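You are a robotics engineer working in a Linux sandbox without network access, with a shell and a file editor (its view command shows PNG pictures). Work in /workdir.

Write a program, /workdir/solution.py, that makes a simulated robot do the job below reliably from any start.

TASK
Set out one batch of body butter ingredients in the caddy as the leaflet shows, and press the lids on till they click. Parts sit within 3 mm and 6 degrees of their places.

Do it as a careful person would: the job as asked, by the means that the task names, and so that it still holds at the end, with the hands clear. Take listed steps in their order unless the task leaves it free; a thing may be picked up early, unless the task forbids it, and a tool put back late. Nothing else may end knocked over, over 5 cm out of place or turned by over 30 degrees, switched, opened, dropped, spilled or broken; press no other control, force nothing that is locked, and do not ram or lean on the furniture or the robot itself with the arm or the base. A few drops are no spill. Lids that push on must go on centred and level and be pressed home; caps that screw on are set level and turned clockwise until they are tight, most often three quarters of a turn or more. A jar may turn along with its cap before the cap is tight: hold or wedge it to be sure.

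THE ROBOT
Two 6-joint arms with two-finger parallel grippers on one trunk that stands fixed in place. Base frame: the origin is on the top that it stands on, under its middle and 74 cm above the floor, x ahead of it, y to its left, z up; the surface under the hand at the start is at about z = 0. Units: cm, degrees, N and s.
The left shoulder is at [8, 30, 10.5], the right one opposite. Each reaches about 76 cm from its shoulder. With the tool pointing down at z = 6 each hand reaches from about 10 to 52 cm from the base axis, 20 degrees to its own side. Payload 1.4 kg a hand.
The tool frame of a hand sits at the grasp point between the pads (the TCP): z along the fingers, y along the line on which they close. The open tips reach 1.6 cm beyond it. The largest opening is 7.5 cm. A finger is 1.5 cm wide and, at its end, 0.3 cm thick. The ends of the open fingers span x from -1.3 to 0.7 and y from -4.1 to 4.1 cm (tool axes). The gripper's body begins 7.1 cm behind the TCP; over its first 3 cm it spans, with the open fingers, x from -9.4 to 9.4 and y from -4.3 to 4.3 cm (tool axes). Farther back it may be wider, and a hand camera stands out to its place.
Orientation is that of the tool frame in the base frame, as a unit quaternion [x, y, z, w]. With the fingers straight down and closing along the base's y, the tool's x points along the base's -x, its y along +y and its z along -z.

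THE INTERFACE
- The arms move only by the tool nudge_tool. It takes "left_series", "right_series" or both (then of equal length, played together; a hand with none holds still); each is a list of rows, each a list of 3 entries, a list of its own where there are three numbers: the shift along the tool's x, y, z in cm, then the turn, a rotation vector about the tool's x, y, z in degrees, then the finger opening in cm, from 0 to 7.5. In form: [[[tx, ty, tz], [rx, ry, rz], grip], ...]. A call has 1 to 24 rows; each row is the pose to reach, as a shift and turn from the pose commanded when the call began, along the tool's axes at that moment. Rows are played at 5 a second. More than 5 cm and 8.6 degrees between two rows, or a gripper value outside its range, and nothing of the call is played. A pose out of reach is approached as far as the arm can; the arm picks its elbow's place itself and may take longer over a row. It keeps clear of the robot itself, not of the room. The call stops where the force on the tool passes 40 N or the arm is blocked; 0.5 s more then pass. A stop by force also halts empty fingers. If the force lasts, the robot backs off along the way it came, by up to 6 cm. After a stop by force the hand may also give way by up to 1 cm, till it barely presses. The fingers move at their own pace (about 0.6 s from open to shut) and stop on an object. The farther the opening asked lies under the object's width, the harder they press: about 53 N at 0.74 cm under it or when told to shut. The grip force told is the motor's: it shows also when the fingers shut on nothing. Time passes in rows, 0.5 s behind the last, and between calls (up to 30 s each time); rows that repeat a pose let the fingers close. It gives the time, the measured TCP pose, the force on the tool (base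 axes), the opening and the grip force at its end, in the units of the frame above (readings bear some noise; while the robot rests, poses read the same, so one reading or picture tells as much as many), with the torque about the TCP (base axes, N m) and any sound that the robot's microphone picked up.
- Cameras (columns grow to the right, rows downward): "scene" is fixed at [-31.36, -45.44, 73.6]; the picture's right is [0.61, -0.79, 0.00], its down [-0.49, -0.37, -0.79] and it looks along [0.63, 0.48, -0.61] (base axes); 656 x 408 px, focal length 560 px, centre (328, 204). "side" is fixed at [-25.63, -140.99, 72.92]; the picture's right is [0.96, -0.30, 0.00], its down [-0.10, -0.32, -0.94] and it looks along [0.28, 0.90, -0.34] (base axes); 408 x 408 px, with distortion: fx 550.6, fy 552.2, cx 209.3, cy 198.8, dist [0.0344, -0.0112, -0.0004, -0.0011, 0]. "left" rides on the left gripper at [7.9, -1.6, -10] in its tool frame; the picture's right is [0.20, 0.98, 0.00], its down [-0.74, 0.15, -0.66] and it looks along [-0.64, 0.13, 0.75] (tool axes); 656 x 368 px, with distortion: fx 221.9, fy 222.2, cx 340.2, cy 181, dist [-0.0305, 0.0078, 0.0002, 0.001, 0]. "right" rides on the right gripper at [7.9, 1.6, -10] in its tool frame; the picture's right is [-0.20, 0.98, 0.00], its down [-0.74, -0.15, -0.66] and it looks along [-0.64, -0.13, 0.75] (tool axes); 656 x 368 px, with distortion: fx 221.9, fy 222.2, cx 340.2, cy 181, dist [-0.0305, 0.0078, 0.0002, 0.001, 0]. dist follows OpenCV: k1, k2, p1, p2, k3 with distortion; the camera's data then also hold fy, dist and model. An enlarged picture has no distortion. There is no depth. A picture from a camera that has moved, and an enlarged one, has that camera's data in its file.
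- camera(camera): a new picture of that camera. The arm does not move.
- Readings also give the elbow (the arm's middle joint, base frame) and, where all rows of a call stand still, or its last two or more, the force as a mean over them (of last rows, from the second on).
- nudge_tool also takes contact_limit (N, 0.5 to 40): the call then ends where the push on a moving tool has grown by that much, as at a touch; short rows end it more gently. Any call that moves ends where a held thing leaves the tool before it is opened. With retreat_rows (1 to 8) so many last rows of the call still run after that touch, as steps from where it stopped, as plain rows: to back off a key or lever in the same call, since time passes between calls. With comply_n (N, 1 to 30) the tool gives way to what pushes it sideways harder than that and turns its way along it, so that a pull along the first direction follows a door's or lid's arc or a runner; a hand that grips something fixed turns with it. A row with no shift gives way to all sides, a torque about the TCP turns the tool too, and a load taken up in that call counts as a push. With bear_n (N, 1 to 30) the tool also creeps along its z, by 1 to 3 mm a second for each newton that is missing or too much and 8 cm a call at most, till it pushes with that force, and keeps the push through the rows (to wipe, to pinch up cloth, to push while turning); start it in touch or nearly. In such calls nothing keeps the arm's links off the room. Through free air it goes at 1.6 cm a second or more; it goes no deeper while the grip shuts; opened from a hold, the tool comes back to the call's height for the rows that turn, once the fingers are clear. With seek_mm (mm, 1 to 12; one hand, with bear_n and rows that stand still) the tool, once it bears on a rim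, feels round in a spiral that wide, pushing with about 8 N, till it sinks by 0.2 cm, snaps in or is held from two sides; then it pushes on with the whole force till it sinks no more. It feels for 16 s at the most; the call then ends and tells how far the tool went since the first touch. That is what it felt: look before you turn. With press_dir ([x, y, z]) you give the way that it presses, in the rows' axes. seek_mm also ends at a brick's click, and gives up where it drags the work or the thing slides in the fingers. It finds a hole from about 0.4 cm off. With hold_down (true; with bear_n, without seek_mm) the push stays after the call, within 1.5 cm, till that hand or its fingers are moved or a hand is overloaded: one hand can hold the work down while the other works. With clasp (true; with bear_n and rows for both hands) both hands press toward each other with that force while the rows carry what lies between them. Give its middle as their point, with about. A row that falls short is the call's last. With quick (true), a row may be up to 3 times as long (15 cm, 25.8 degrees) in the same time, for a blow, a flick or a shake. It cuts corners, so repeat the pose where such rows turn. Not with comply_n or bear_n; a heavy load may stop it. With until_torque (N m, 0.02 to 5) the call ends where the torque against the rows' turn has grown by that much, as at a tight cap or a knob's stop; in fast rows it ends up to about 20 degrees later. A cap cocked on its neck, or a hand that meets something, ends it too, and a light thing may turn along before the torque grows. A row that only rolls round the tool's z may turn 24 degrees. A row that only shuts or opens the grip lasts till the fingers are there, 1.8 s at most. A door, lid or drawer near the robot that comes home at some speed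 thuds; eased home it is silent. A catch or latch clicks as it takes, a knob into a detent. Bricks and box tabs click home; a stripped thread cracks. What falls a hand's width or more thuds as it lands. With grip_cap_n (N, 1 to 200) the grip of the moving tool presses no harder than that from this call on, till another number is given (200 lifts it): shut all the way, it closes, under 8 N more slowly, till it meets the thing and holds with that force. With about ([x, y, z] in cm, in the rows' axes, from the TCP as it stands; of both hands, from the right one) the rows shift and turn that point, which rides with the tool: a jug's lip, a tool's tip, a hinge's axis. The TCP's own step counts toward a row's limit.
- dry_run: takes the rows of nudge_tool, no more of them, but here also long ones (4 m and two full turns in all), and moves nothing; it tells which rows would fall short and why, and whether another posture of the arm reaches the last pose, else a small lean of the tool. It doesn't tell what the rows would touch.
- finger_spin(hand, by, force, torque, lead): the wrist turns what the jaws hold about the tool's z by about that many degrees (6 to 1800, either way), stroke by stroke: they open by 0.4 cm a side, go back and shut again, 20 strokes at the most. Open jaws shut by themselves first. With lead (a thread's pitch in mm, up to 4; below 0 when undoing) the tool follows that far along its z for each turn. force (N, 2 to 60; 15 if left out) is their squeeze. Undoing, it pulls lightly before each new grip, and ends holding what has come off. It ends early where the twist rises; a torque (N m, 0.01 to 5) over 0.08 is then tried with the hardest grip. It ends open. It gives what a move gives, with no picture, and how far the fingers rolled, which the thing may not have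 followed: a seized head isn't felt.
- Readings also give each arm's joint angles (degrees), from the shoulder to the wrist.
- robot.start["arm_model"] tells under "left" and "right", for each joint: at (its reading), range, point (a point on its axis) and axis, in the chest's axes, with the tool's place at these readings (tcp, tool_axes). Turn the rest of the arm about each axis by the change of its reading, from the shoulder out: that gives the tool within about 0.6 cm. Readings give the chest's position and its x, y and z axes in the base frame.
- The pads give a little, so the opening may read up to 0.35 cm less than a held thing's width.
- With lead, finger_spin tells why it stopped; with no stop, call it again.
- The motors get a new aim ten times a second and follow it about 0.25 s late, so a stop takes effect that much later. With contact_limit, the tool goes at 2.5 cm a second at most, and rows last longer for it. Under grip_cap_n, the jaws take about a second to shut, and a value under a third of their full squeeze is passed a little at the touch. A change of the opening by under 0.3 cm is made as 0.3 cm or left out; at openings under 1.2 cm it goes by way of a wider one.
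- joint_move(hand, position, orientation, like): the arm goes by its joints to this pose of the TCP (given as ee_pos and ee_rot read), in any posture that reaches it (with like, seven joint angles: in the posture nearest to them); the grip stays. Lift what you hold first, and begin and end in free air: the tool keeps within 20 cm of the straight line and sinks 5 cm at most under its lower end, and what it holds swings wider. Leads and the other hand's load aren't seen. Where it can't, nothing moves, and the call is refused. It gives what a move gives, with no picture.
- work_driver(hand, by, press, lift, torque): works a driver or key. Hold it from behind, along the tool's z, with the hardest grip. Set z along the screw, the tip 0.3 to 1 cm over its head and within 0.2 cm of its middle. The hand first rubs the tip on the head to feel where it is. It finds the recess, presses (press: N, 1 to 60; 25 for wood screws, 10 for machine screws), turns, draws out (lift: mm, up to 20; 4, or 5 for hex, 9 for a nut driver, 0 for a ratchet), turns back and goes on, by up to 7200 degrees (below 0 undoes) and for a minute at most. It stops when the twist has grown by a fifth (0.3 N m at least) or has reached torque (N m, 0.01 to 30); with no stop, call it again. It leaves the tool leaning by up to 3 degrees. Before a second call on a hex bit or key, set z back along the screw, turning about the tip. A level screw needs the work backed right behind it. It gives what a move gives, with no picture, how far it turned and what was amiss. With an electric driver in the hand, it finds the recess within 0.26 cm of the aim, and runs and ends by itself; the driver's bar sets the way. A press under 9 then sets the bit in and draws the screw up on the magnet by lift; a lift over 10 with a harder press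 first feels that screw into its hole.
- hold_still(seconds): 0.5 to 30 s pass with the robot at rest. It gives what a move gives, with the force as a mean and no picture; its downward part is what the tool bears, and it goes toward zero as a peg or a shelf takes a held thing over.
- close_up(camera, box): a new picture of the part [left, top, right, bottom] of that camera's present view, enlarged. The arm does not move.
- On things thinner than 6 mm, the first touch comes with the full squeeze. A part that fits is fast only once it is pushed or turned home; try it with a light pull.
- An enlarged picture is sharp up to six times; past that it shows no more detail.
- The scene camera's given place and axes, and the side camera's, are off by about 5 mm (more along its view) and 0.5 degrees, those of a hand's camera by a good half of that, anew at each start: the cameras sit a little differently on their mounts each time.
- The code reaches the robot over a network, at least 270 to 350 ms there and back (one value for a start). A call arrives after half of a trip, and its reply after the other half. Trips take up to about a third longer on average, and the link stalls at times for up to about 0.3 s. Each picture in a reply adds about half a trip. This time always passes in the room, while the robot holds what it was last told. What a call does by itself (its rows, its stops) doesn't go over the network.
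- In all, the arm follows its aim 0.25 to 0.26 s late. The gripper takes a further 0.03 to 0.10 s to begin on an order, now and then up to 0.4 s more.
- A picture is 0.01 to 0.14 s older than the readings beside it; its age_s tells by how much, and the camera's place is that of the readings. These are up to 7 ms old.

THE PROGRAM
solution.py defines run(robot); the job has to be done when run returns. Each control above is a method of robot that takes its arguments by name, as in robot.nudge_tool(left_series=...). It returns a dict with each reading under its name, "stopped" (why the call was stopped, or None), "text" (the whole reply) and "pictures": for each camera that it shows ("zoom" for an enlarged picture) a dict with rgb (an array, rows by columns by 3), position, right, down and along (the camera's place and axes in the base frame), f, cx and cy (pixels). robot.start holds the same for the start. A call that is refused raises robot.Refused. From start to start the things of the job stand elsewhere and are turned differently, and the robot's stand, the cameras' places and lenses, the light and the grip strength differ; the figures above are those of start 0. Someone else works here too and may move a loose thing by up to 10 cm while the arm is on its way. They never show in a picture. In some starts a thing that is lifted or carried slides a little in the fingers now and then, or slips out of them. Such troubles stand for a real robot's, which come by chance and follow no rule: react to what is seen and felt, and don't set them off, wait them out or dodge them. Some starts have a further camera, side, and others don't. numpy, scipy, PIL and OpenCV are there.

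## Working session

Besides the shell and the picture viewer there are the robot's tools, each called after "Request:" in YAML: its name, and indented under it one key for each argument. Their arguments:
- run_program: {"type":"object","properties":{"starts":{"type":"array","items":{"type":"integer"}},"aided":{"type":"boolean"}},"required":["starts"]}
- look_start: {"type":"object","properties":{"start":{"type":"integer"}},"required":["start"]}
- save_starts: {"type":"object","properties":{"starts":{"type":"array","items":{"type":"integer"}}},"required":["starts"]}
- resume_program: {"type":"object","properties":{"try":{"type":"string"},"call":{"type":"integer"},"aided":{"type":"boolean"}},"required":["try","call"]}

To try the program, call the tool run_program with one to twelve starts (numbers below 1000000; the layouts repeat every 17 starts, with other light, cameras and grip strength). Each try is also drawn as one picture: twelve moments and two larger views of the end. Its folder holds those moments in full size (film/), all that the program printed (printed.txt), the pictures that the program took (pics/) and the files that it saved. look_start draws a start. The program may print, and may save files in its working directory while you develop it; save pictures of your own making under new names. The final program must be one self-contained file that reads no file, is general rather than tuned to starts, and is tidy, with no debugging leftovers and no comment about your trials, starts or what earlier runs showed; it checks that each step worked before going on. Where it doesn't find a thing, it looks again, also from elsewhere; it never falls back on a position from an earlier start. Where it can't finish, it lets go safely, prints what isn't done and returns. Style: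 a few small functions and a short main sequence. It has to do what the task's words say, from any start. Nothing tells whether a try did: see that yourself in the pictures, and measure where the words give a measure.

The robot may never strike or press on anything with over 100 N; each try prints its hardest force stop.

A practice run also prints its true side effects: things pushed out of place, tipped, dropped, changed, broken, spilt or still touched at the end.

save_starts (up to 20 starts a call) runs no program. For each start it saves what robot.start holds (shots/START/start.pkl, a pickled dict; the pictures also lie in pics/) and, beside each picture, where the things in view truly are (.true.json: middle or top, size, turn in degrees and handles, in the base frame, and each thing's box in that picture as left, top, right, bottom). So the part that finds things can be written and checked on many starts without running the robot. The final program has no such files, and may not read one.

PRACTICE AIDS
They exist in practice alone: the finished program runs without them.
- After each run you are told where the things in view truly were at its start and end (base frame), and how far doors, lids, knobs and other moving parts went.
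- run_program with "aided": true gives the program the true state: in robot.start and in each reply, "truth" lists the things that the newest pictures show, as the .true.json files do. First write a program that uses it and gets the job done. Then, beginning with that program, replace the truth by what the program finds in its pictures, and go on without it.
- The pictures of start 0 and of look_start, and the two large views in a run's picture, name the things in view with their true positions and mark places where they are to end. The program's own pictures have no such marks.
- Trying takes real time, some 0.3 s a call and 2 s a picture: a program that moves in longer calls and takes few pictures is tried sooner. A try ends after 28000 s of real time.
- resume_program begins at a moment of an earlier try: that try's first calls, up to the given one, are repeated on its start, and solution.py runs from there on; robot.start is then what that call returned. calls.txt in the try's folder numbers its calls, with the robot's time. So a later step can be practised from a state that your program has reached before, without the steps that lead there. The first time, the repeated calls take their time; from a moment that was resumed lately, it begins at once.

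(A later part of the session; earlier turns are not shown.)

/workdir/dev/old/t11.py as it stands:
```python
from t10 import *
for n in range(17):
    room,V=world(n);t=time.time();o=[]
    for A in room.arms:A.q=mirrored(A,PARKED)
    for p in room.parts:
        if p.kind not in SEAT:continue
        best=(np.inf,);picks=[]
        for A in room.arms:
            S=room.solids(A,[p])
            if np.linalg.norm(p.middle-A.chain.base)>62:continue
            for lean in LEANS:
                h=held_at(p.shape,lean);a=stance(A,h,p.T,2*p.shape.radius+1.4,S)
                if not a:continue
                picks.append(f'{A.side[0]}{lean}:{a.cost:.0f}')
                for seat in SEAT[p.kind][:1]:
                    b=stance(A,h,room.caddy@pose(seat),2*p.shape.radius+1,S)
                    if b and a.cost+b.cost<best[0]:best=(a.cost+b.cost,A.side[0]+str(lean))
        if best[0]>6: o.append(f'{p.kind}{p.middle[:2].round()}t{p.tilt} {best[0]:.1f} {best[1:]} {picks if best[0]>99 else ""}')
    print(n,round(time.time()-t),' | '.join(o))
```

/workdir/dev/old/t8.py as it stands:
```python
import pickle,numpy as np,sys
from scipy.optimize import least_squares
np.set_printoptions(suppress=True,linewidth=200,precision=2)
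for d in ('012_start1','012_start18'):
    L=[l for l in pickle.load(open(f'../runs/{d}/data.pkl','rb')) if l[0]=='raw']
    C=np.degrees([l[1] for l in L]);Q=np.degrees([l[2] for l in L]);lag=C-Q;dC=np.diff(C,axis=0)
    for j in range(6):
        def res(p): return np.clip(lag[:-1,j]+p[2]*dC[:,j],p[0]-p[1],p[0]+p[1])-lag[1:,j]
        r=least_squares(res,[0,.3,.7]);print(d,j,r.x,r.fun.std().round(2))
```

```bash
cd /workdir/dev; cat src/i_skills.py src/j_main.py; cat hooks.py build.py
```

```text
def travel(room, arm, q):
    """Goes up and across till the hand is high over its pose at q."""
    space = Space(room, arm, max(arm.grip, arm.opening), load=arm.load)
    check(arm.follow(way_over(space, q)[1]), "the arm was stopped on its way")


def park(room, arm):
    if np.abs(arm.q - mirrored(arm, PARKED)).max() > 0.05:
        travel(room, arm, mirrored(arm, PARKED))


def go_to_look(room, arm, tool):
    """Goes to where the hand points at the tool pose from a safe height."""
    check(tool is not None, "there is no room for the hand")
    park(room, room.other(arm))
    travel(room, arm, arm.inverse(tool @ pose([0, 0, -8])))


def approach(room, arm, tool, height):
    """Comes down from above till the hand is so high over the tool pose."""
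    check(tool is not None, "there is no room for the hand")
    travel(room, arm, arm.inverse(above(tool, height)))
    check(lower(arm, above(tool, height), 2) < 1, "something is in the way")


def lower(arm, tool, pace=0.5, force=10):
    """Goes gently to the tool pose, once more if friction feels like a touch; gives by how much it fell short."""
    if not arm.line(tool, pace, contact_limit=force) and distance(arm.tool, tool) > 0.4:
        arm.line(tool, pace, contact_limit=force)
    return distance(arm.tool, tool)


def rise(arm):
    return arm.line(above(arm.tool, RISE))


def let_go(arm, shape):
    arm.fingers(2 * shape.radius + 1.0)
    arm.load = None
    check(rise(arm), "the hand was stopped as it rose")


def sight(arm, part, spread, trust=0.0, sunk=False):
    """The part as an enlarged view shows it near where it is expected. The foot of a sunk one does not count."""
    view = arm.look(part.middle, np.hypot(part.shape.radius, part.shape.height / 2) + 0.5 + 1.5 * spread[0])
    score, T = locate(view, part.shape._replace(rings=part.shape.rings[:-1]) if sunk else part.shape, part.T, spread, trust)
    return Part(kind_of([view], part.shape, T)[1], T, score)


def holds(arm):
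    return abs(arm.opening + 0.1 - 2 * arm.load.shape.radius) < 0.4


def see_load(arm):
    """Measures how the load sits between the pads, where it can only slide and swing."""
    check(holds(arm), f"the {arm.load.kind} is not in the hand")
    axis = arm.load.T[:3, 2]
    between = pose(arm.load.middle * [1, 0, 1], turn([0, np.arctan2(axis[0], axis[2]), 0]))
    seen = sight(arm, Part(arm.load.kind, arm.tool @ between), (0.4, 0.06, 0.4, 0.15, 0.02), trust=0.05)
    check(seen.score > 0.25, f"the {arm.load.kind} sits oddly in the hand")
    arm.load.T = np.linalg.inv(arm.tool) @ seen.T


def see_caddy(room, arm):
    """The caddy's pose as the hand's camera shows it now."""
    view = arm.look()
    for part in [part.moved(room.caddy) for part in room.seated] + ([arm.load.moved(arm.tool)] if arm.load else []):
        view.hide(part.rims())
    caddy, share, seen = fit(view, caddy_outline, room.caddy, (0.5, 0.015), (0.8, 0.5, 0.3, 0.15, 0.1))
    if share < 0.65:
        caddy = find_caddy(view, room.caddy)
    check(caddy is not None and seen > 0.08, "the caddy is not where it was")
    room.caddy = levelled(caddy)
    return caddy


def see_seated(room, arm, part, spread):
    """The part as it is seen in the caddy, in the caddy's axes."""
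    caddy = see_caddy(room, arm)
    seen = sight(arm, part.moved(caddy), spread, trust=0.1 * (part.shape is not POT), sunk=True)
    check(seen.score > 0.25, f"the {part.kind} is not in its place")
    return Part(part.kind, np.linalg.inv(caddy) @ seen.T, seen.score)


def inspect(room, arm, part, held):
    """Measures a loose part from near by; gives the tool pose that takes it, or None if there is none after all."""
    tool = take_stance(room, arm, held, part).tool
    arm.grip = 2 * part.shape.radius + 1.6
    go_to_look(room, arm, tool)
    seen = sight(arm, part, (0.6, 0.6, 0.4, 0.2, 0.2))
    check(seen.score > 0.35 and seen.kind == part.kind, f"the {part.kind} is not where it was")
    part.T = room.grounded(seen).T
    return take_stance(room, arm, held, part, tool).tool


def pick(room, arm, part, tool):
    height = 2.5 + 2 * (part.shape is VIAL) * part.T[2, 2]
    approach(room, arm, tool, height)
    seen = sight(arm, part, (0.4, 0.4, 0.4, 0.1, 0.1))
    check(seen.score > 0.35, f"the {part.kind} is not where it was")
    tool = pose(seen.middle - part.middle) @ tool
    arm.settle(above(tool, height), 0.15)
    check(lower(arm, tool) < 0.6, f"the fingers do not get round the {part.kind}")
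    arm.fingers(0, grip_cap_n=part.shape.squeeze)
    arm.load = Part(part.kind, np.linalg.inv(arm.tool) @ seen.T)
    room.loose.remove(part)
    check(holds(arm) and rise(arm), f"the {part.kind} did not come along")
    see_load(arm)


def set_aside(room, arm, spots):
    """Puts the load down on the first of the spots that the hand can get at."""
    stances = ((spot, spot_stance(room, arm, arm.load.T, spot).tool) for spot in spots)
    spot, tool = next(((spot, tool) for spot, tool in stances if tool is not None), (None, None))
    approach(room, arm, tool, 1.5)
    lower(arm, above(tool, -0.6), force=6)
    let_go(arm, spot.shape)
    room.loose.append(room.settled(spot))


def align(room, arm, goal):
    """Brings the load level and just over its way in, by sight; gives the tool pose that has it seated."""
    for _ in range(4):
        seat = see_caddy(room, arm) @ goal.T
        see_load(arm)
        load = np.linalg.inv(seat) @ arm.tool @ arm.load.T
        tool = seat @ np.linalg.inv(standing(load[:3, 3], load[:3, 2])) @ np.linalg.inv(seat) @ arm.tool
        arm.settle(pose((mouth(goal) + 0.5) * seat[:3, 2]) @ tool, 0.06)
        if np.hypot(*load[:2, 3]) < 0.25 and angle(load[:3, 2], UP) < 4:
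            return tool
    raise Trouble(f"the {goal.kind} does not come over its place")


def insert(room, arm, goal):
    """Lowers the load into its place; False where it catches on the rim."""
    tool = align(room, arm, goal)
    arm.line(pose((drop(goal) or -0.2) * UP) @ tool, 0.3, contact_limit=10)
    return arm.tool[2, 3] - tool[2, 3] < drop(goal) + 0.35


def seat(room, arm, goal):
    """Carries the load to the goal and leaves it there."""
    tool, room.unsure = None, goal
    for _ in range(5):
        tool = seat_stance(room, arm, arm.load.T, goal, like=tool).tool
        go_to_look(room, arm, tool)
        if goal.shape in (DISC, LID):
            pot = room.under(goal)[0]
            goal.middle[:2] = pot.middle[:2] = see_seated(room, arm, pot, (0.15, 0.15, 0.08, 0.01, 0.01)).middle[:2]
        else:
            see_caddy(room, arm)
        see_load(arm)
        approach(room, arm, seat_stance(room, arm, arm.load.T, goal, like=tool).tool, mouth(goal) - drop(goal) + 1.0)
        if insert(room, arm, goal):
            return let_go(arm, goal.shape)
        check(rise(arm), "the hand was stopped as it rose")
    raise Trouble(f"the {goal.kind} does not go in")


def press(room, goal):
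    """Pushes on the part's middle with the shut fingers: hard on a lid, on a disc only till it lies flat. Gives the arm."""
    arm, tool = press_stance(room, goal)
    arm.grip, planned = 0, room.caddy
    park(room, room.other(arm))
    approach(room, arm, tool, 3)
    tool = see_caddy(room, arm) @ np.linalg.inv(planned) @ tool
    arm.settle(above(tool, 3), 0.15)
    lower(arm, above(tool, 0.4), force=6)
    if goal.shape is LID:
        arm.bear(30)
    else:
        rise(arm)
    arm.fingers(OPEN)
    return arm


def finish(room, arm, goal):
    """Makes sure that the part sits right and a lid has clicked. One that pressing does not help is loose again."""
    room.unsure, room.seated = goal, [part for part in room.seated if part is not goal]
    for presses in range(4):
        room.note_clicks(goal)
        seen = see_seated(room, arm, goal, (0.3, 0.3, 0.3, 0.12, 0.12))
        right = seen.score > 0.36 and distance(seen.T, goal.T) < 0.55 and angle(seen.T[:3, 2], UP) < 6
        if right and (goal.shape is not LID or goal in room.clicked):
            room.unsure = None
            return room.seated.append(goal)
        stays = goal.shape is DISC or goal in room.clicked
        if presses == 3 or not (right or stays):
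            break
        arm = press(room, goal)
    check(not stays, f"the {goal.kind} does not lie flat")
    room.loose.append(seen.moved(room.caddy))


def revisit(room, goal):
    """Goes to a place in the caddy and makes sure of the part there."""
    arm, tool = press_stance(room, goal)
    arm.grip = OPEN
    go_to_look(room, arm, tool)
    finish(room, arm, goal)
def leaflet_steps():
    """The leaflet's steps in their order, each with the parts that it seats, in the caddy's axes."""
    def at(kind, u, v, z):
        return Part(kind, pose([u, v, z]))

    wells = (-8.2, 0, 8.2)
    discs = [("beeswax", -8.2, 0), ("shea butter", 0, 0), ("shea butter", 0, 1), ("coconut oil", 8.2, 0), ("coconut oil", 8.2, 1)]
    return [[at("pot", u, 3.6, 0.6) for u in wells], *([at(kind, u, 3.6, layer * DISC.height - 0.1)] for kind, u, layer in discs),
            [at("lid", u, 3.6, 2.3) for u in wells], [at("lavender", -9.5, -4.2, 2.2), at("tea tree", 9.5, -4.2, 2.2)]]


def move_one(room, goals):
    """Brings a part to one of the goals, or to a spot from which it can get there."""
    plan = next_plan(room, goals)
    check(plan.arm, f"no {goals[0].kind} is in reach")
    room.failures.append(plan)
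    if (tool := inspect(room, plan.arm, plan.part, plan.held)) is None:
        return
    pick(room, plan.arm, plan.part, tool)
    if plan.goal:
        seat(room, plan.arm, plan.goal)
        finish(room, plan.arm, plan.goal)
    else:
        set_aside(room, plan.arm, chain([plan.spot], free_spots(room, plan.spot)))
    room.failures.pop()


def clear_hands(room):
    """Puts down what the hands still hold and parks them."""
    for arm in sorted(room.arms, key=lambda arm: -np.abs(arm.q - mirrored(arm, PARKED)).max()):
        with suppress(Trouble):
            if arm.load and holds(arm):
                set_aside(room, arm, free_spots(room, arm.load.moved(arm.tool)))
        with suppress(Trouble):
            if arm.load:
                let_go(arm, arm.load.shape)
        with suppress(Trouble):
            park(room, arm)


@contextmanager
def recovering(room):
    """After a mishap frees the hands and looks anew, also whether a part that went missing lies in its place."""
    try:
        yield
    except Trouble as trouble:
        print(f"Looking again, as {trouble}.")
        clear_hands(room)
        survey_again(room)
        if room.unsure and lacks(room.unsure.kind, room.loose + room.seated):
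            with suppress(Trouble):
                revisit(room, room.unsure)


def set_out(room, steps, moves):
    """Works through the steps in their order, in so many moves at most."""
    for _ in range(moves):
        goals = next(filter(None, ([goal for goal in step if goal not in room.seated] for step in steps)), None)
        if not goals:
            return
        with recovering(room):
            move_one(room, goals)


def review(room):
    """Makes sure once more of the lids and vials, which later work may have brushed."""
    for goal in [part for part in reversed(room.seated) if part.shape in (LID, VIAL)]:
        with recovering(room):
            revisit(room, goal)


def run(robot):
    steps, room = leaflet_steps(), first_survey([Arm(robot, "left"), Arm(robot, "right")])
    if room is None:
        return print("Nothing is done: the caddy was not found.")
    set_out(room, steps, 28)
    review(room)
    set_out(room, steps, 6)
    clear_hands(room)
    for arm in room.arms:
        arm.follow([READY])
    left = [goal.kind for step in steps for goal in step if goal not in room.seated]
    print("Not in the caddy: " + ", ".join(left) if left else "The batch is set out and the lids have clicked.")


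# ---- dev hooks
import pickle, traceback, time
np.set_printoptions(suppress=True, linewidth=220, precision=2)
_LOG = open("log.txt", "w", buffering=1); _REC = []; _S = dict(n=0, reply={}, truth=[], t=0)
_NAMES={'small glass pot':'pot','pot lid':'lid','beeswax disc':'beeswax','shea butter disc':'shea butter','coconut oil disc':'coconut oil','cocoa butter disc':'cocoa butter','lavender vial':'lavender','tea tree vial':'tea tree','clove vial':'clove'}
def log(*a): print(f"[{_S['n']} {_S['t']:.0f}s]", *a, file=_LOG)
class _Proxy:
    def __init__(s, r): s.r = r; s.start = r.start; s.Refused = r.Refused
    def __getattr__(s, k):
        def f(**kw):
            _S["n"] += 1
            try: rep = getattr(s.r, k)(**kw)
            except s.Refused as e: log("REFUSED", k, e); raise
            _S["t"] = rep.get("time_s", _S["t"]); _S["reply"] = rep
            if rep.get("truth") is not None: _S["truth"] = rep["truth"]
            odd = [l for l in rep.get("text", "").split("\n") if l.startswith("heard") or "short" in l]
            if rep.get("stopped") or odd or "bear_n" in kw:
                side = "left" if "left_series" in kw else "right"
                log("  !", k, {a: b for a, b in kw.items() if "series" not in a}, "stopped:", (rep.get("stopped") or "").replace("the force on the tool changed by as much as was asked; the commanded pose now lies on the row's line, as far along as the tool got", "touch"), odd, rep.get(side + "_force"), rep.get(side + "_ee_pos"), rep.get(side + "_opening"))
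            return rep
        return f
_view0 = Arm.view
def _view(self, picture, q, opening):
    v = _view0(self, picture, q, opening)
    v.rec = dict(n=picture.get("n"), f=picture["f"], cx=picture["cx"], cy=picture["cy"], T=v.T, gain=self.gain, tool=self.forward(q), opening=opening, side=self.side, truth=picture.get("truth"))
    _S["view"] = v.rec
    return v
Arm.view = _view
_snap0 = Arm.snap
def _snap(self, *a):
    s = _snap0(self, *a); s[0]["n"] = _S["n"]; s[0]["truth"] = _S["truth"]; return s
Arm.snap = _snap
def _err(p):
    T = [t for t in _S["truth"] if _NAMES.get(t["name"]) == p.kind]
    if not T: return ""
    t = min(T, key=lambda t: np.linalg.norm(p.middle - t["centre"])); return f"err {p.middle - t['centre']} tilt {angle(p.T[:3,2],UP):.0f}/{t.get('tilt')}"
_sight0 = sight
def sight(arm, part, spread, **k):
    p = _sight0(arm, part, spread, **k); who = traceback.extract_stack()[-2].name
    _REC.append(dict(what=who, view=_S["view"], kind=part.kind, T0=part.T, spread=spread, T=p.T, score=p.score))
    log(f"   sight/{who} {p.kind} {p.score:.2f}", p.middle, "moved", p.middle - part.middle, f"{angle(p.T[:3,2],part.T[:3,2]):.0f}deg", _err(p)); return p
_fit0 = fit
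def fit(view, outline, T, *a):
    r = _fit0(view, outline, T, *a); who = traceback.extract_stack()[-2].name
    if who != "find_caddy":
        _REC.append(dict(what="caddy", view=view.rec, T0=T, T=r[0], score=r[1]))
        log(f"   caddy share {r[1]:.2f} seen {r[2]:.2f}", r[0][:3, 3], f"yaw {np.degrees(yaw_of(r[0])):.1f} tilt {angle(r[0][:3,2],UP):.1f}")
    return r
_fp0 = find_parts
def find_parts(room, views):
    P = _fp0(room, views)
    _REC.append(dict(what="survey", views=[v.rec for v in views], caddy=room.caddy, board=room.board, leaflet=room.leaflet, seated=[(p.kind, p.T) for p in room.seated], parts=[(p.kind, p.T, p.score) for p in P], arms=[(a.offsets, a.shift, a.camera, a.gain) for a in room.arms]))
    log("survey caddy", room.caddy[:2, 3], "; ".join(f"{p.kind} {p.score:.2f} {p.middle.round(1)} {angle(p.T[:3,2],UP):.0f}" for p in P)); return P
_np0 = next_plan
def next_plan(room, goals):
    p = _np0(room, goals)
    if p.arm: log(f"PLAN {p.part.kind} {p.part.middle} {p.arm.side} lean {p.lean} cost {p.cost:.1f} ->", p.goal.middle if p.goal else ("spot", p.spot.middle, p.spot.T[:3, 2]))
    return p
_check0 = check
def check(c, m):
    if not c: log("TROUBLE", m)
    _check0(c, m)
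def _trace(name):
    f = globals()[name]
    def g(*a, **k):
        r = f(*a, **k); arm = next(x for x in a if isinstance(x, Arm))
        log(f"  {name} done", arm.tool[:3, 3], "open", arm.opening, r if isinstance(r, (float, bool)) else ""); return r
    globals()[name] = g
for _n in ("lower", "pick", "align", "insert", "let_go"): _trace(_n)
_play0 = Arm.play
def _play(self, joints, **o):
    q, lag = self.q, self.lag; ok = _play0(self, joints, **o); r = _S["reply"]
    _REC.append(dict(what="play", n=_S["n"], side=self.side, q0=q, lag0=lag, joints=np.array(joints), q=self.q, lag=self.lag, o=o, stopped=r["stopped"], force=r[self.side + "_force"], who=[f.name for f in traceback.extract_stack()][-6:-1]))
    return ok
Arm.play = _play
_settle0 = Arm.settle
def _settle(self, tool, within):
    n = _S["n"]; _settle0(self, tool, within); log(f"   settle {_S['n'] - n} calls", self.tool[:3, 3] - tool[:3, 3])
Arm.settle = _settle
_press0 = press
def press(room, goal):
    a = _press0(room, goal); log("  press done", a.side, f"lean {angle(-a.tool[:3,2],UP):.0f}", a.clicks); return a
_run0 = run
def run(robot):
    t = time.time()
    try:
        P = _Proxy(robot); _run0(P)
        if robot.start.get("truth") is not None:
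            for cam in ("scene", "side"):
                with suppress(Exception): _REC.append(dict(what="end", truth=robot.camera(camera=cam)["truth"], first=robot.start["truth"]))
    except Exception: log(traceback.format_exc()); raise
    finally: pickle.dump(_REC, open("rec.pkl", "wb")); log(f"END real {time.time()-t:.0f}s cpu {time.process_time():.0f}s")
import os
_DROPS = {195: {"pot": 1, "lid": 1}, 196: {"beeswax": 1, "coconut oil": 1, "lavender": 1}, 198: {"pot": 0.1, "coconut oil": 0.1, "lid": 0.1, "tea tree": 0.1},
          200: {"pot": 0.7, "shea butter": 0.7, "lid": 0.7, "lavender": 0.7}}.get(int(os.getcwd().split("start")[-1]) if "start" in os.getcwd() else 0, {})
_travel0 = travel
def travel(room, arm, q):
    if arm.load and arm.load.kind in _DROPS:
        share = _DROPS.pop(arm.load.kind); c = way_over(Space(room, arm, arm.opening, load=arm.load), q)[1]
        arm.follow([c[0], c[0] + share * (c[-1] - c[0])]); log("TEST DROP", arm.load.kind, arm.tool[:3, 3])
        arm.fingers(arm.opening + 0.6); arm.fingers(0); raise Trouble("test drop")
    return _travel0(room, arm, q)
import glob,sys
s='\n\n'.join(open(f).read() for f in sorted(glob.glob('/workdir/dev/src/*.py')))
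if 'final' not in sys.argv:s+=open('/workdir/dev/hooks.py').read()
open('/workdir/solution.py','w').write(s);compile(s,'s','exec');print(len(s.split('\n')),'lines')
```

```bash
cd /workdir/dev; cat tr.sh; grep -n "TROUBLE\|TEST DROP\|survey\|PLAN" /workdir/runs/019_start195/log.txt | cut -c1-520
```

```text
#!/bin/bash
# usage: tr.sh run-glob [lines before]
for d in /workdir/runs/$1*; do echo "== $(basename $d) $(tail -1 $d/log.txt)"; grep -B${2:-3} -E 'TROUBLE|Traceback' $d/log.txt | grep -v '^--' | cut -c1-${3:-230}; done
1:[36 72s] survey caddy [35.67 -1.05] coconut oil 0.57 [36.6 31.4  1.8] 1; cocoa butter 0.55 [44.2 26.7  1.8] 0; shea butter 0.51 [29.1 26.6  1.9] 3; cocoa butter 0.50 [36.7 19.   2. ] 8; lid 0.49 [ 16.7 -33.1   1.3] 16; coconut oil 0.49 [20.1 19.4  1.8] 3; beeswax 0.47 [29.1 19.   1.8] 1; clove 0.46 [21.7  7.4  4.6] 0; lid 0.45 [ 47.3 -30.    1.9] 5; pot 0.45 [ 24.1 -25.1   2.9] 1; pot 0.44 [ 32.  -18.5   2.9] 0; tea tree 0.44 [10.1 -5.2  3.6] 1; lid 0.42 [ 38.5 -29.    1.8] 2; pot 0.40 [ 42.  -19.    2.9] 0; lave
2:[36 72s] PLAN pot [ 42.05 -19.03   2.91] right lean 20 cost 0.8 -> [8.2 3.6 0.6]
10:[49 108s] TEST DROP pot [ 36.37 -10.63  15.31]
13:[90 196s] survey caddy [35.64 -1.04] clove 0.57 [21.7  7.5  4.6] 0; cocoa butter 0.56 [36.6 18.9  1.8] 2; shea butter 0.56 [29.2 26.5  1.9] 4; beeswax 0.54 [29.2 19.   1.8] 2; lid 0.53 [ 16.6 -33.1   1.4] 13; cocoa butter 0.52 [44.1 26.5  1.9] 4; coconut oil 0.52 [20.1 19.4  1.8] 2; coconut oil 0.50 [36.6 31.4  1.8] 1; tea tree 0.48 [10.1 -5.2  3.6] 0; shea butter 0.46 [44.7 17.2  2. ] 8; pot 0.44 [ 32.1 -18.6   2.9] 1; lid 0.42 [ 47.1 -30.    1.7] 0; pot 0.42 [ 24.  -25.1   3. ] 2; lavender 0.41 [ 10.9 -15.    
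14:[90 196s] PLAN pot [ 24.04 -25.15   2.98] right lean 20 cost 1.1 -> [0.  3.6 0.6]
33:[119 255s] PLAN pot [ 32.07 -18.57   2.92] right lean 30 cost 1.4 -> [-8.2  3.6  0.6]
52:[148 304s] PLAN pot [ 36.8  -10.73   5.19] right lean 20 cost 2.4 -> [8.2 3.6 0.6]
71:[175 346s] PLAN beeswax [29.16 18.96  1.8 ] left lean 20 cost 1.0 -> [-8.2  3.6 -0.1]
94:[211 405s] PLAN shea butter [29.18 26.52  1.88] left lean 20 cost 1.1 -> [ 0.   3.6 -0.1]
114:[241 453s] PLAN shea butter [44.74 17.16  2.  ] left lean 20 cost 1.2 -> [0.  3.6 1.4]
149:[302 546s] PLAN coconut oil [20.09 19.44  1.8 ] right lean 30 cost 1.3 -> [ 8.2  3.6 -0.1]
211:[446 795s] survey caddy [35.68 -1.05] cocoa butter 0.60 [36.6 19.   1.8] 1; cocoa butter 0.51 [44.  26.5  1.8] 1; coconut oil 0.47 [36.6 31.4  1.8] 2; lid 0.46 [ 16.7 -33.1   1.4] 17; tea tree 0.45 [10.2 -5.2  3.6] 1; clove 0.44 [21.7  7.4  4.6] 1; lavender 0.43 [ 11.  -15.    3.5] 0; coconut oil 0.43 [ 27.3 -22.1   1.8] 1; lid 0.41 [ 38.6 -28.8   2. ] 7; lid 0.41 [ 47.  -29.8   1.7] 2
212:[446 795s] PLAN coconut oil [ 27.31 -22.07   1.84] right lean 20 cost 1.0 -> [ 8.25  3.53 -0.1 ]
232:[476 850s] PLAN coconut oil [36.62 31.37  1.81] left lean 30 cost 1.3 -> [8.2 3.6 1.4]
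252:[507 902s] PLAN lid [ 38.62 -28.84   1.96] right lean 20 cost 1.1 -> [0.  3.6 2.3]
260:[520 932s] TEST DROP lid [36.84 -3.48 14.99]
262:[561 1019s] survey caddy [35.69 -1.08] tea tree 0.50 [10.1 -5.2  3.7] 1; clove 0.50 [21.7  7.4  4.6] 0; lid 0.50 [ 16.6 -33.1   1.3] 15; cocoa butter 0.48 [36.7 19.   2. ] 7; cocoa butter 0.46 [44.  26.5  1.9] 4; lid 0.46 [ 47.3 -29.9   1.7] 0; lavender 0.46 [ 11.  -15.    3.5] 1
273:[581 1069s] PLAN lid [ 47.25 -29.86   1.67] right lean 30 cost 1.3 -> [-8.2  3.6  2.3]
301:[628 1153s] PLAN lid [39.49 -0.77  4.99] right lean 20 cost 1.8 -> [0.  3.6 2.3]
303:[631 1163s] PLAN lid [ 16.63 -33.09   1.31] right lean -30 cost 3.1 -> [8.2 3.6 2.3]
334:[680 1247s] TROUBLE no lid is in reach
335:[717 1329s] survey caddy [35.73 -1.  ] cocoa butter 0.59 [36.5 19.   1.8] 2; tea tree 0.56 [10.1 -5.2  3.6] 1; cocoa butter 0.51 [43.9 26.5  1.8] 1; clove 0.45 [21.7  7.4  4.5] 1; lavender 0.43 [ 11.  -15.    3.5] 1
336:[717 1329s] TROUBLE no lid is in reach
337:[753 1414s] survey caddy [35.64 -1.1 ] cocoa butter 0.58 [44.  26.4  1.8] 2; clove 0.52 [21.7  7.4  4.6] 1; cocoa butter 0.47 [36.6 18.9  1.8] 2; tea tree 0.40 [10.1 -5.2  3.5] 1; lavender 0.37 [ 11.  -15.    3.5] 1; lid 0.24 [36.5 -3.6  5.8] 95
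338:[753 1414s] PLAN lid [36.5  -3.64  5.81] left lean 80 cost 9.6 -> ('spot', array([ 37.4 , -22.  ,   2.77]), array([ 0.34, -0.34,  0.88]))
340:[755 1431s] TROUBLE no lid is in reach
341:[792 1508s] survey caddy [35.73 -1.01] cocoa butter 0.59 [36.7 19.   1.9] 4; clove 0.53 [21.7  7.5  4.6] 0; tea tree 0.48 [10.1 -5.2  3.6] 1; cocoa butter 0.45 [44.1 26.6  1.8] 3; lavender 0.41 [ 11.  -15.    3.5] 0
342:[792 1508s] TROUBLE no lid is in reach
343:[828 1590s] survey caddy [35.69 -1.01] cocoa butter 0.53 [44.  26.5  1.8] 2; cocoa butter 0.52 [36.8 19.   1.8] 2; clove 0.49 [21.7  7.4  4.6] 0; tea tree 0.42 [10.1 -5.1  3.5] 1; lavender 0.41 [ 10.9 -15.    3.5] 1
344:[828 1590s] TROUBLE no lid is in reach
345:[864 1674s] survey caddy [35.64 -1.07] cocoa butter 0.58 [44.  26.4  1.8] 2; cocoa butter 0.58 [36.7 18.9  1.8] 1; clove 0.55 [21.7  7.4  4.6] 0; tea tree 0.44 [10.  -5.2  3.6] 0; lavender 0.39 [ 10.9 -15.    3.5] 2
346:[864 1674s] TROUBLE no lid is in reach
347:[900 1757s] survey caddy [35.72 -1.06] cocoa butter 0.52 [44.1 26.6  1.9] 4; cocoa butter 0.49 [36.7 19.   1.8] 3; lavender 0.43 [ 11.  -15.    3.5] 1; clove 0.42 [21.7  7.4  4.6] 1; tea tree 0.42 [10.1 -5.1  3.6] 1
348:[900 1757s] TROUBLE no lid is in reach
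349:[936 1842s] survey caddy [35.71 -1.06] tea tree 0.56 [10.1 -5.1  3.5] 1; cocoa butter 0.54 [36.7 19.   1.8] 1; cocoa butter 0.52 [44.1 26.5  1.8] 2; clove 0.45 [21.7  7.4  4.5] 0; lavender 0.42 [ 11.  -15.    3.5] 0
350:[936 1842s] TROUBLE no lid is in reach
351:[972 1926s] survey caddy [35.73 -1.  ] cocoa butter 0.54 [44.2 26.6  1.8] 3; cocoa butter 0.47 [36.7 19.1  1.8] 1; clove 0.46 [21.7  7.4  4.6] 0; tea tree 0.43 [10.1 -5.2  3.5] 2; lavender 0.42 [ 11.  -15.    3.5] 1
352:[972 1926s] TROUBLE no lid is in reach
353:[1008 2009s] survey caddy [35.68 -1.08] cocoa butter 0.53 [36.6 19.   1.8] 3; clove 0.52 [21.7  7.4  4.6] 0; tea tree 0.46 [10.  -5.2  3.6] 1; cocoa butter 0.44 [44.  26.5  1.8] 2; lavender 0.39 [ 11.  -15.    3.5] 1; lid 0.24 [36.7 -3.4  5.6] 73
354:[1008 2009s] PLAN lid [36.7  -3.42  5.59] left lean 40 cost 8.8 -> [0.  3.6 2.3]
385:[1061 2111s] PLAN tea tree [10.05 -5.16  3.6 ] right lean 20 cost 0.9 -> [ 9.5 -4.2  2.2]
407:[1099 2174s] PLAN lavender [ 10.97 -15.     3.52] left lean 20 cost 1.1 -> [-9.5 -4.2  2.2]
```

```bash
cd /workdir/dev; grep -n "TROUBLE\|TEST DROP\|PLAN" /workdir/runs/019_start198/log.txt | cut -c1-220; cat runlib.py t8.py t11.py
```

```text
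2:[36 72s] PLAN pot [ 24.72 -20.57   2.95] right lean 10 cost 0.8 -> [8.2 3.6 0.6]
10:[48 107s] TEST DROP pot [ 25.66 -19.66  15.94]
14:[89 193s] PLAN pot [ 34.73 -20.37   2.94] right lean 20 cost 0.9 -> [0.  3.6 0.6]
33:[117 252s] PLAN pot [ 25.93 -19.63   3.01] right lean 20 cost 2.1 -> [8.2 3.6 0.6]
52:[148 305s] PLAN pot [ 42.48 -20.76   2.96] right lean 30 cost 2.6 -> [-8.2  3.6  0.6]
71:[178 355s] PLAN beeswax [29.04 18.96  1.83] left lean 20 cost 1.0 -> [-8.2  3.6 -0.1]
91:[209 410s] PLAN shea butter [28.52 28.44  1.9 ] left lean 20 cost 1.2 -> [ 0.   3.6 -0.1]
95:[214 420s] TROUBLE the shea butter is not where it was
97:[251 496s] PLAN shea butter [26.23 22.61  1.81] left lean 20 cost 1.1 -> [ 0.   3.6 -0.1]
120:[286 561s] PLAN shea butter [44.1  18.91  1.85] left lean 20 cost 1.1 -> [0.  3.6 1.4]
140:[316 608s] PLAN coconut oil [ 8.78 11.2   0.85] right lean 20 cost 1.0 -> [ 8.2  3.6 -0.1]
149:[330 642s] TEST DROP coconut oil [12.34  9.91 13.95]
152:[372 729s] PLAN coconut oil [37.6  33.    1.39] left lean 30 cost 1.6 -> [ 8.2  3.6 -0.1]
175:[408 798s] PLAN coconut oil [ 8.63 11.7   0.86] right lean 10 cost 2.1 -> [8.2 3.6 1.4]
198:[447 867s] PLAN lid [ 33.41 -29.51   1.67] right lean 20 cost 0.9 -> [0.  3.6 2.3]
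206:[460 892s] TEST DROP lid [ 34.41 -27.17  14.68]
210:[501 979s] PLAN lid [ 22.52 -32.3    1.76] right lean 10 cost 1.1 -> [8.2 3.6 2.3]
238:[548 1068s] PLAN lid [ 34.7  -27.69   1.8 ] right lean 20 cost 1.2 -> [0.  3.6 2.3]
266:[595 1145s] PLAN lid [ 48.02 -31.94   1.96] right lean 30 cost 2.1 -> [-8.2  3.6  2.3]
310:[673 1286s] TROUBLE the lid does not lie flat
314:[713 1378s] PLAN tea tree [ 19.91 -10.99   4.58] right lean 10 cost 0.9 -> [ 9.5 -4.2  2.2]
322:[726 1405s] TEST DROP tea tree [ 20.67 -10.96  15.78]
326:[767 1492s] PLAN lavender [10.89 -8.52  3.61] left lean 20 cost 0.9 -> [-9.5 -4.2  2.2]
345:[796 1550s] PLAN tea tree [ 20.76 -10.79   4.62] right lean 20 cost 1.9 -> [ 9.5 -4.2  2.2]
from core import *
def recs(run): 
    d=glob.glob(f'/workdir/runs/{run}*')[0];R=pickle.load(open(d+'/rec.pkl','rb'))
    for r in R:
        r['dir']=d
        for v in r.get('views',[])+([r['view']] if 'view' in r else []):v['dir']=d
    return R
@lru_cache
def picfiles(d): return dict(zip([int(l.split()[0]) for l in open(d+'/calls.txt') if 'close_up' in l],sorted(glob.glob(d+'/pics/*zoom.png'),key=lambda f:int(f.split('/')[-1].split('_')[0]))))
def pic(v): return dict(rgb=cv2.imread(picfiles(v['dir'])[v['n']])[:,:,::-1].copy(),f=v['f'],cx=v['cx'],cy=v['cy'])
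def view_of(v):
    V=View(pic(v),v['T'],v['gain'])
    for piece in hand_pieces(v['opening']):V.hide(carry(v['tool'],piece))
    return V
from runlib import *
import sys
def dr(V,shape,T,im,col):
    uv,sh=outlines(V,shape,T[None,:3,3],T[None,:3,2],24)
    for c,s in zip(uv[0],sh[0]):
        if s:
            for p in c: cv2.circle(im,(int(round(p.real)),int(round(p.imag))),1,col,-1)
    return im
def show(items,cols=4,w=390,h=300,out='/workdir/v/a.png'):
    ims=[]
    for r,T,shape,txt in items:
        V=view_of(r['view']);im=np.clip(pic(r['view'])['rgb']*r['view']['gain'],0,255).astype(np.uint8).copy()
        if T is not None: dr(V,shape,T,im,(255,0,0))
        s=min(w/im.shape[1],h/im.shape[0]);im=cv2.resize(im,None,fx=s,fy=s,interpolation=cv2.INTER_AREA)
        cv2.putText(im,txt,(5,18),0,.55,(255,255,0),2);ims.append(im)
    sheet(ims,out,cols)
if __name__=='__main__':
    items=[]
    for a in sys.argv[1:]:
        run,ns=a.split(':');ns=[int(n) for n in ns.split(',')]
        for r in recs('*_start'+run):
            if 'kind' in r and r['view']['n'] in ns: items.append((r,r['T'],KINDS[r['kind']].shape,f"{run} {r['view']['n']} {r['score']:.2f} {angle(r['T'][:3,2],UP):.0f}"))
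    show(items,3,520,400)
from runlib import *
import sys
st=pickle.load(open('/workdir/shots/0/start.pkl','rb'))
class Rb: start=st
def room_of(r):
    arms=[Arm(Rb,s) for s in('left','right')]
    for a,x in zip(arms,r['arms']): a.offsets,a.shift,a.camera,a.gain=x;a.q=mirrored(a,PARKED)
    room=Room(arms,r['caddy'],r['board'],r['leaflet']);room.seated=[Part(k,T) for k,T in r['seated']];room.loose=[Part(*p) for p in r['parts']]
    return room
def worker(run):
    L=[]
    for r in recs(run):
        if r['what']=='survey':
            room=room_of(r);V=[view_of(v) for v in r['views']];t=time.time();P=find_parts(room,V);t=time.time()-t
            old=room.loose
            new=[f"{p.kind} {p.score:.2f} {p.middle.round(1)} {angle(p.T[:3,2],UP):.0f}" for p in P if not any(o.kind==p.kind and distance(o.T,p.T)<.7 for o in old)]
            gone=[f"{p.kind} {p.score:.2f} {p.middle.round(1)}" for p in old if not any(o.kind==p.kind and distance(o.T,p.T)<.7 for o in P)]
            known=[p.moved(room.caddy) for p in room.seated]
            C=[p for sh in (POT,LID,DISC,VIAL) for p in candidates(room,V,sh,True) if not any(p.touches(o) for o in known+P) and 'cocoa' not in p.kind]
            C=sorted(C,key=lambda p:-p.score)[:4]
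            L.append(f"{run[-3:]} {t:.0f}s seated {len(room.seated)} new {new} gone {gone} | "+'; '.join(f"{p.kind} {p.score:.2f} {p.middle.round(1)} {angle(p.T[:3,2],UP):.0f}" for p in C))
    return L
if __name__=='__main__':
  from multiprocessing import Pool
  with Pool(2) as p: print('\n'.join(sum(p.map(worker,sys.argv[1:],1),[])))
```

```bash
cd /workdir/dev; sed -n 149,211p /workdir/runs/019_start195/log.txt | cut -c1-240; echo; sed -n 260,273p /workdir/runs/019_start195/log.txt | cut -c1-240;  sed -n 301,304p /workdir/runs/019_start195/log.txt | cut -c1-240;  sed -n 338,340p /workdir/runs/019_start195/log.txt | cut -c1-240; sed -n 354,364p /workdir/runs/019_start195/log.txt | cut -c1-240
```

```text
[302 546s] PLAN coconut oil [20.09 19.44  1.8 ] right lean 30 cost 1.3 -> [ 8.2  3.6 -0.1]
[305 558s]    sight/inspect coconut oil 0.86 [19.97 19.84  2.52] moved [-0.13  0.4   0.73] 3deg err [-0.03  0.34  0.72] tilt 2/0
[307 564s]   lower done [19.68 19.33  6.43] open 5.33 0.20128868113704027
[308 564s]    sight/pick coconut oil 0.85 [19.75 19.86  2.56] moved [-0.22  0.03  0.04] 0deg err [-0.25  0.36  0.76] tilt 2/0
[312 571s]    settle 4 calls [ 0.04  0.08 -0.03]
[313 574s]   lower done [19.51 19.31  3.89] open 5.33 0.2192297723907762
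[316 578s]    sight/see_load coconut oil 0.50 [19.83 19.85  5.97] moved [ 0.03  0.02 -0.02] 0deg err [-0.17  0.25  0.87] tilt 1/1
[316 578s]   pick done [19.57 19.2   7.08] open 3.55 
[318 582s]    caddy share 1.00 seen 0.81 [35.81 -0.89  3.53] yaw -90.3 tilt 0.4
[319 582s]    sight/see_seated pot 0.71 [39.35 -9.23  4.12] moved [-0.02 -0.12  0.05] 0deg err [0.15 0.07 0.02] tilt 0/0
[320 582s]    sight/see_load cocoa butter 0.47 [ 35.94 -11.41  13.38] moved [ 0.05 -0.04 -0.02] 0deg 
[322 588s]   lower done [38.85 -9.39  8.92] open 3.55 0.18274069767138018
[323 588s]    caddy share 0.95 seen 0.79 [35.75 -0.78  3.53] yaw -90.2 tilt 0.4
[324 588s]    sight/see_load coconut oil 0.45 [39.49 -9.06  7.76] moved [ 0.04 -0.01 -0.  ] 0deg err [ 0.09  0.24 -0.04] tilt 0/2
[328 597s]    settle 4 calls [-0.01  0.05  0.02]
[328 597s]   align done [38.67 -9.41  8.4 ] open 3.55 
[329 599s]   insert done [38.59 -9.43  7.85] open 3.55 
[332 602s]    caddy share 1.00 seen 0.84 [35.71 -0.85  3.52] yaw -90.0 tilt 0.5
[333 602s]    sight/see_seated pot 0.70 [39.28 -9.19  4.13] moved [-0.01 -0.01  0.07] 0deg err [0.08 0.11 0.03] tilt 0/0
[334 602s]    sight/see_load cocoa butter 0.50 [ 35.86 -11.18  13.36] moved [-0.08 -0.07  0.04] 0deg 
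[336 608s]   lower done [38.72 -9.27  8.81] open 3.55 0.20448817374359285
[337 608s]    caddy share 0.95 seen 0.78 [35.83 -0.83  3.56] yaw -90.3 tilt 0.5
[338 608s]    sight/see_load coconut oil 0.42 [39.33 -8.94  7.67] moved [ 0.08  0.02 -0.03] 0deg err [ 0.13  0.16 -0.03] tilt 0/1
[343 619s]    settle 5 calls [-0.03  0.08  0.07]
[344 619s]    caddy share 0.98 seen 0.82 [35.7  -0.7   3.53] yaw -90.2 tilt 0.5
[345 619s]    sight/see_load coconut oil 0.42 [39.44 -9.1   7.27] moved [ 0.09  0.01 -0.05] 0deg err [ 0.14  0.3  -0.03] tilt 1/2
[350 629s]    settle 5 calls [-0.03  0.07 -0.08]
[350 629s]   align done [38.56 -9.36  8.33] open 3.55 
[351 631s]   insert done [38.5  -9.15  7.79] open 3.55 
[354 634s]    caddy share 1.00 seen 0.82 [35.75 -0.83  3.52] yaw -90.2 tilt 0.4
[355 634s]    sight/see_seated pot 0.70 [39.22 -9.13  4.13] moved [-0.08  0.05  0.08] 0deg err [0.12 0.17 0.03] tilt 0/0
[356 634s]    sight/see_load cocoa butter 0.51 [ 36.03 -11.18  13.32] moved [-0.09 -0.1   0.06] 0deg 
[358 640s]   lower done [38.46 -9.44  8.86] open 3.55 0.1679723098262934
[359 640s]    caddy share 1.00 seen 0.80 [35.82 -0.85  3.53] yaw -90.3 tilt 0.5
[360 640s]    sight/see_load coconut oil 0.44 [39.02 -9.15  7.74] moved [ 0.   -0.03  0.01] 0deg err [0.12 0.05 0.04] tilt 0/2
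[365 650s]    settle 5 calls [-0.09  0.1  -0.05]
[366 650s]    caddy share 1.00 seen 0.83 [35.7  -0.72  3.56] yaw -90.1 tilt 0.4
[367 650s]    sight/see_load coconut oil 0.46 [39.27 -9.    7.14] moved [ 0.07  0.04 -0.02] 0deg err [0.07 0.3  0.04] tilt 1/2
[372 661s]    settle 5 calls [-0.1   0.04 -0.19]
[372 661s]   align done [38.47 -9.35  8.2 ] open 3.55 
[373 662s]   insert done [38.54 -9.36  7.84] open 3.55 
[376 666s]    caddy share 1.00 seen 0.82 [35.71 -0.83  3.54] yaw -90.1 tilt 0.5
[377 666s]    sight/see_seated pot 0.70 [39.22 -9.1   4.14] moved [0.03 0.02 0.07] 0deg err [0.02 0.1  0.04] tilt 0/0
[378 666s]    sight/see_load cocoa butter 0.47 [ 35.94 -10.75  13.27] moved [-0.02 -0.06  0.  ] 0deg 
[380 672s]   lower done [38.8  -9.62  8.85] open 3.55 0.287277377861527
[381 672s]    caddy share 1.00 seen 0.78 [35.84 -0.85  3.55] yaw -90.4 tilt 0.5
[382 672s]    sight/see_load coconut oil 0.41 [39.46 -9.26  7.68] moved [ 0.08  0.02 -0.03] 0deg err [ 0.26  0.14 -0.02] tilt 0/2
[387 682s]    settle 5 calls [-0.04 -0.18 -0.18]
[387 682s]   align done [38.63 -9.7   8.23] open 3.55 
[388 684s]   insert done [38.43 -9.4   7.86] open 3.55 
[391 687s]    caddy share 1.00 seen 0.82 [35.72 -0.86  3.53] yaw -90.2 tilt 0.3
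[392 687s]    sight/see_seated pot 0.69 [39.23 -9.12  4.14] moved [0.01 0.02 0.06] 0deg err [0.03 0.08 0.04] tilt 0/0
[393 687s]    sight/see_load cocoa butter 0.47 [ 35.93 -11.11  13.53] moved [-0.06 -0.09  0.03] 0deg 
[395 693s]   lower done [38.86 -9.53  8.79] open 3.55 0.2927469080028634
[396 693s]    caddy share 0.99 seen 0.78 [35.86 -0.86  3.56] yaw -90.5 tilt 0.4
[397 693s]    sight/see_load coconut oil 0.41 [39.53 -9.2   7.63] moved [ 0.09  0.02 -0.02] 0deg err [0.23 0.1  0.03] tilt 1/2
[402 704s]    settle 5 calls [-0.13  0.02  0.15]
[402 704s]   align done [38.55 -9.47  8.57] open 3.55 
[403 706s]   insert done [38.67 -9.48  7.84] open 3.55 
[406 714s]   lower done [ 26.53 -22.33   4.37] open 3.55 0.5063516622667767
[407 716s]   lower done [ 26.69 -22.01   2.84] open 3.55 0.16627663242492222
[409 719s]   let_go done [ 26.71 -21.93   7.02] open 4.56 
[446 795s] survey caddy [35.68 -1.05] cocoa butter 0.60 [36.6 19.   1.8] 1; cocoa butter 0.51 [44.  26.5  1.8] 1; coconut oil 0.47 [36.6 31.4  1.8] 2; lid 0.46 [ 16.7 -33.1   1.4] 17; tea tree 0.45 [10.2 -5.2  3.6] 1; clove 0.44 [21.7  7.4 

[520 932s] TEST DROP lid [36.84 -3.48 14.99]
[524 940s]   let_go done [36.85 -3.5  18.96] open 6.19 
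[561 1019s] survey caddy [35.69 -1.08] tea tree 0.50 [10.1 -5.2  3.7] 1; clove 0.50 [21.7  7.4  4.6] 0; lid 0.50 [ 16.6 -33.1   1.3] 15; cocoa butter 0.48 [36.7 19.   2. ] 7; cocoa butter 0.46 [44.  26.5  1.9] 4; lid 0.46 [ 47.3 -29.9   1.7
[563 1035s]    caddy share 0.94 seen 0.64 [35.67 -1.22  3.6 ] yaw -89.7 tilt 0.6
[564 1035s]    sight/see_seated lid 0.40 [38.96 -1.45  5.6 ] moved [-0.32 -0.26 -0.28] 5deg err [1.96 1.95 0.  ] tilt 5/35
[567 1046s]   lower done [39.13 -1.33 10.79] open 0.0 0.2340792943894531
[568 1046s]    caddy share 0.94 seen 0.59 [35.68 -0.91  3.65] yaw -90.4 tilt 0.6
[571 1052s]    settle 3 calls [ 0.04 -0.07 -0.06]
[572 1054s]   lower done [39.15 -1.17  8.44] open 0.0 0.1185674498955845
[573 1058s]   ! nudge_tool {'bear_n': 30} stopped:  [] [-4.5, -4.3, 23.4] [39.82, -1.64, 6.93] 0.0
[579 1069s]   press done right lean 15 0
[580 1069s]    caddy share 0.95 seen 0.63 [35.57 -0.78  3.66] yaw -90.1 tilt 0.6
[581 1069s]    sight/see_seated lid 0.39 [39.5  -0.78  5.13] moved [ 0.31  0.02 -0.81] 5deg err [ 2.6   2.42 -0.37] tilt 6/35
[581 1069s] PLAN lid [ 47.25 -29.86   1.67] right lean 30 cost 1.3 -> [-8.2  3.6  2.3]
[628 1153s] PLAN lid [39.49 -0.77  4.99] right lean 20 cost 1.8 -> [0.  3.6 2.3]
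[631 1163s]    sight/inspect lid 0.39 [40.52  0.59  3.68] moved [ 1.03  1.36 -1.31] 5deg err [ 3.62  3.79 -1.82] tilt 1/35
[631 1163s] PLAN lid [ 16.63 -33.09   1.31] right lean -30 cost 3.1 -> [8.2 3.6 2.3]
[633 1168s]    sight/inspect lid 0.67 [ 16.52 -33.39   1.  ] moved [-0.12 -0.3  -0.31] 8deg err [-0.18 -0.39 -0.4 ] tilt 7/16
[753 1414s] PLAN lid [36.5  -3.64  5.81] left lean 80 cost 9.6 -> ('spot', array([ 37.4 , -22.  ,   2.77]), array([ 0.34, -0.34,  0.88]))
[755 1431s]    sight/inspect lid 0.76 [36.71 -3.51  5.66] moved [ 0.21  0.13 -0.15] 51deg err [-0.19 -0.31  0.16] tilt 146/35
[755 1431s] TROUBLE no lid is in reach
[1008 2009s] PLAN lid [36.7  -3.42  5.59] left lean 40 cost 8.8 -> [0.  3.6 2.3]
[1011 2027s]    sight/inspect lid 0.82 [37.04 -3.45  5.94] moved [ 0.34 -0.03  0.35] 40deg err [ 0.14 -0.25  0.44] tilt 34/35
[1013 2032s]   lower done [35.95 -2.5   9.77] open 6.77 0.4189547620447004
[1014 2032s]    sight/pick lid 0.71 [37.01 -3.4   5.73] moved [-0.03  0.06 -0.21] 0deg err [ 0.11 -0.2   0.23] tilt 34/35
[1017 2038s]    settle 3 calls [ 0.07 -0.03  0.06]
[1018 2040s]   lower done [36.76 -2.94  7.27] open 6.77 0.03603175968731626
[1021 2044s]    sight/see_load lid 0.52 [36.36 -2.85  9.66] moved [ 0.16  0.16 -0.08] 2deg err [ 0.16 -0.25  0.16] tilt 33/35
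[1021 2044s]   pick done [36.07 -2.56 10.97] open 5.14 
[1023 2048s]    caddy share 1.00 seen 0.65 [35.89 -1.23  3.64] yaw -89.5 tilt 0.9
[1024 2048s]    sight/see_seated pot 0.59 [39.59 -1.08  4.22] moved [0.2  0.14 0.02] 0deg err [ 0.29 -0.18  0.12] tilt 1/0
[1025 2048s]    sight/see_load lid 0.47 [35.97  2.96 12.79] moved [ 0.05  0.03 -0.  ] 1deg err [ 0.27 -0.14 -0.01] tilt 0/2
```

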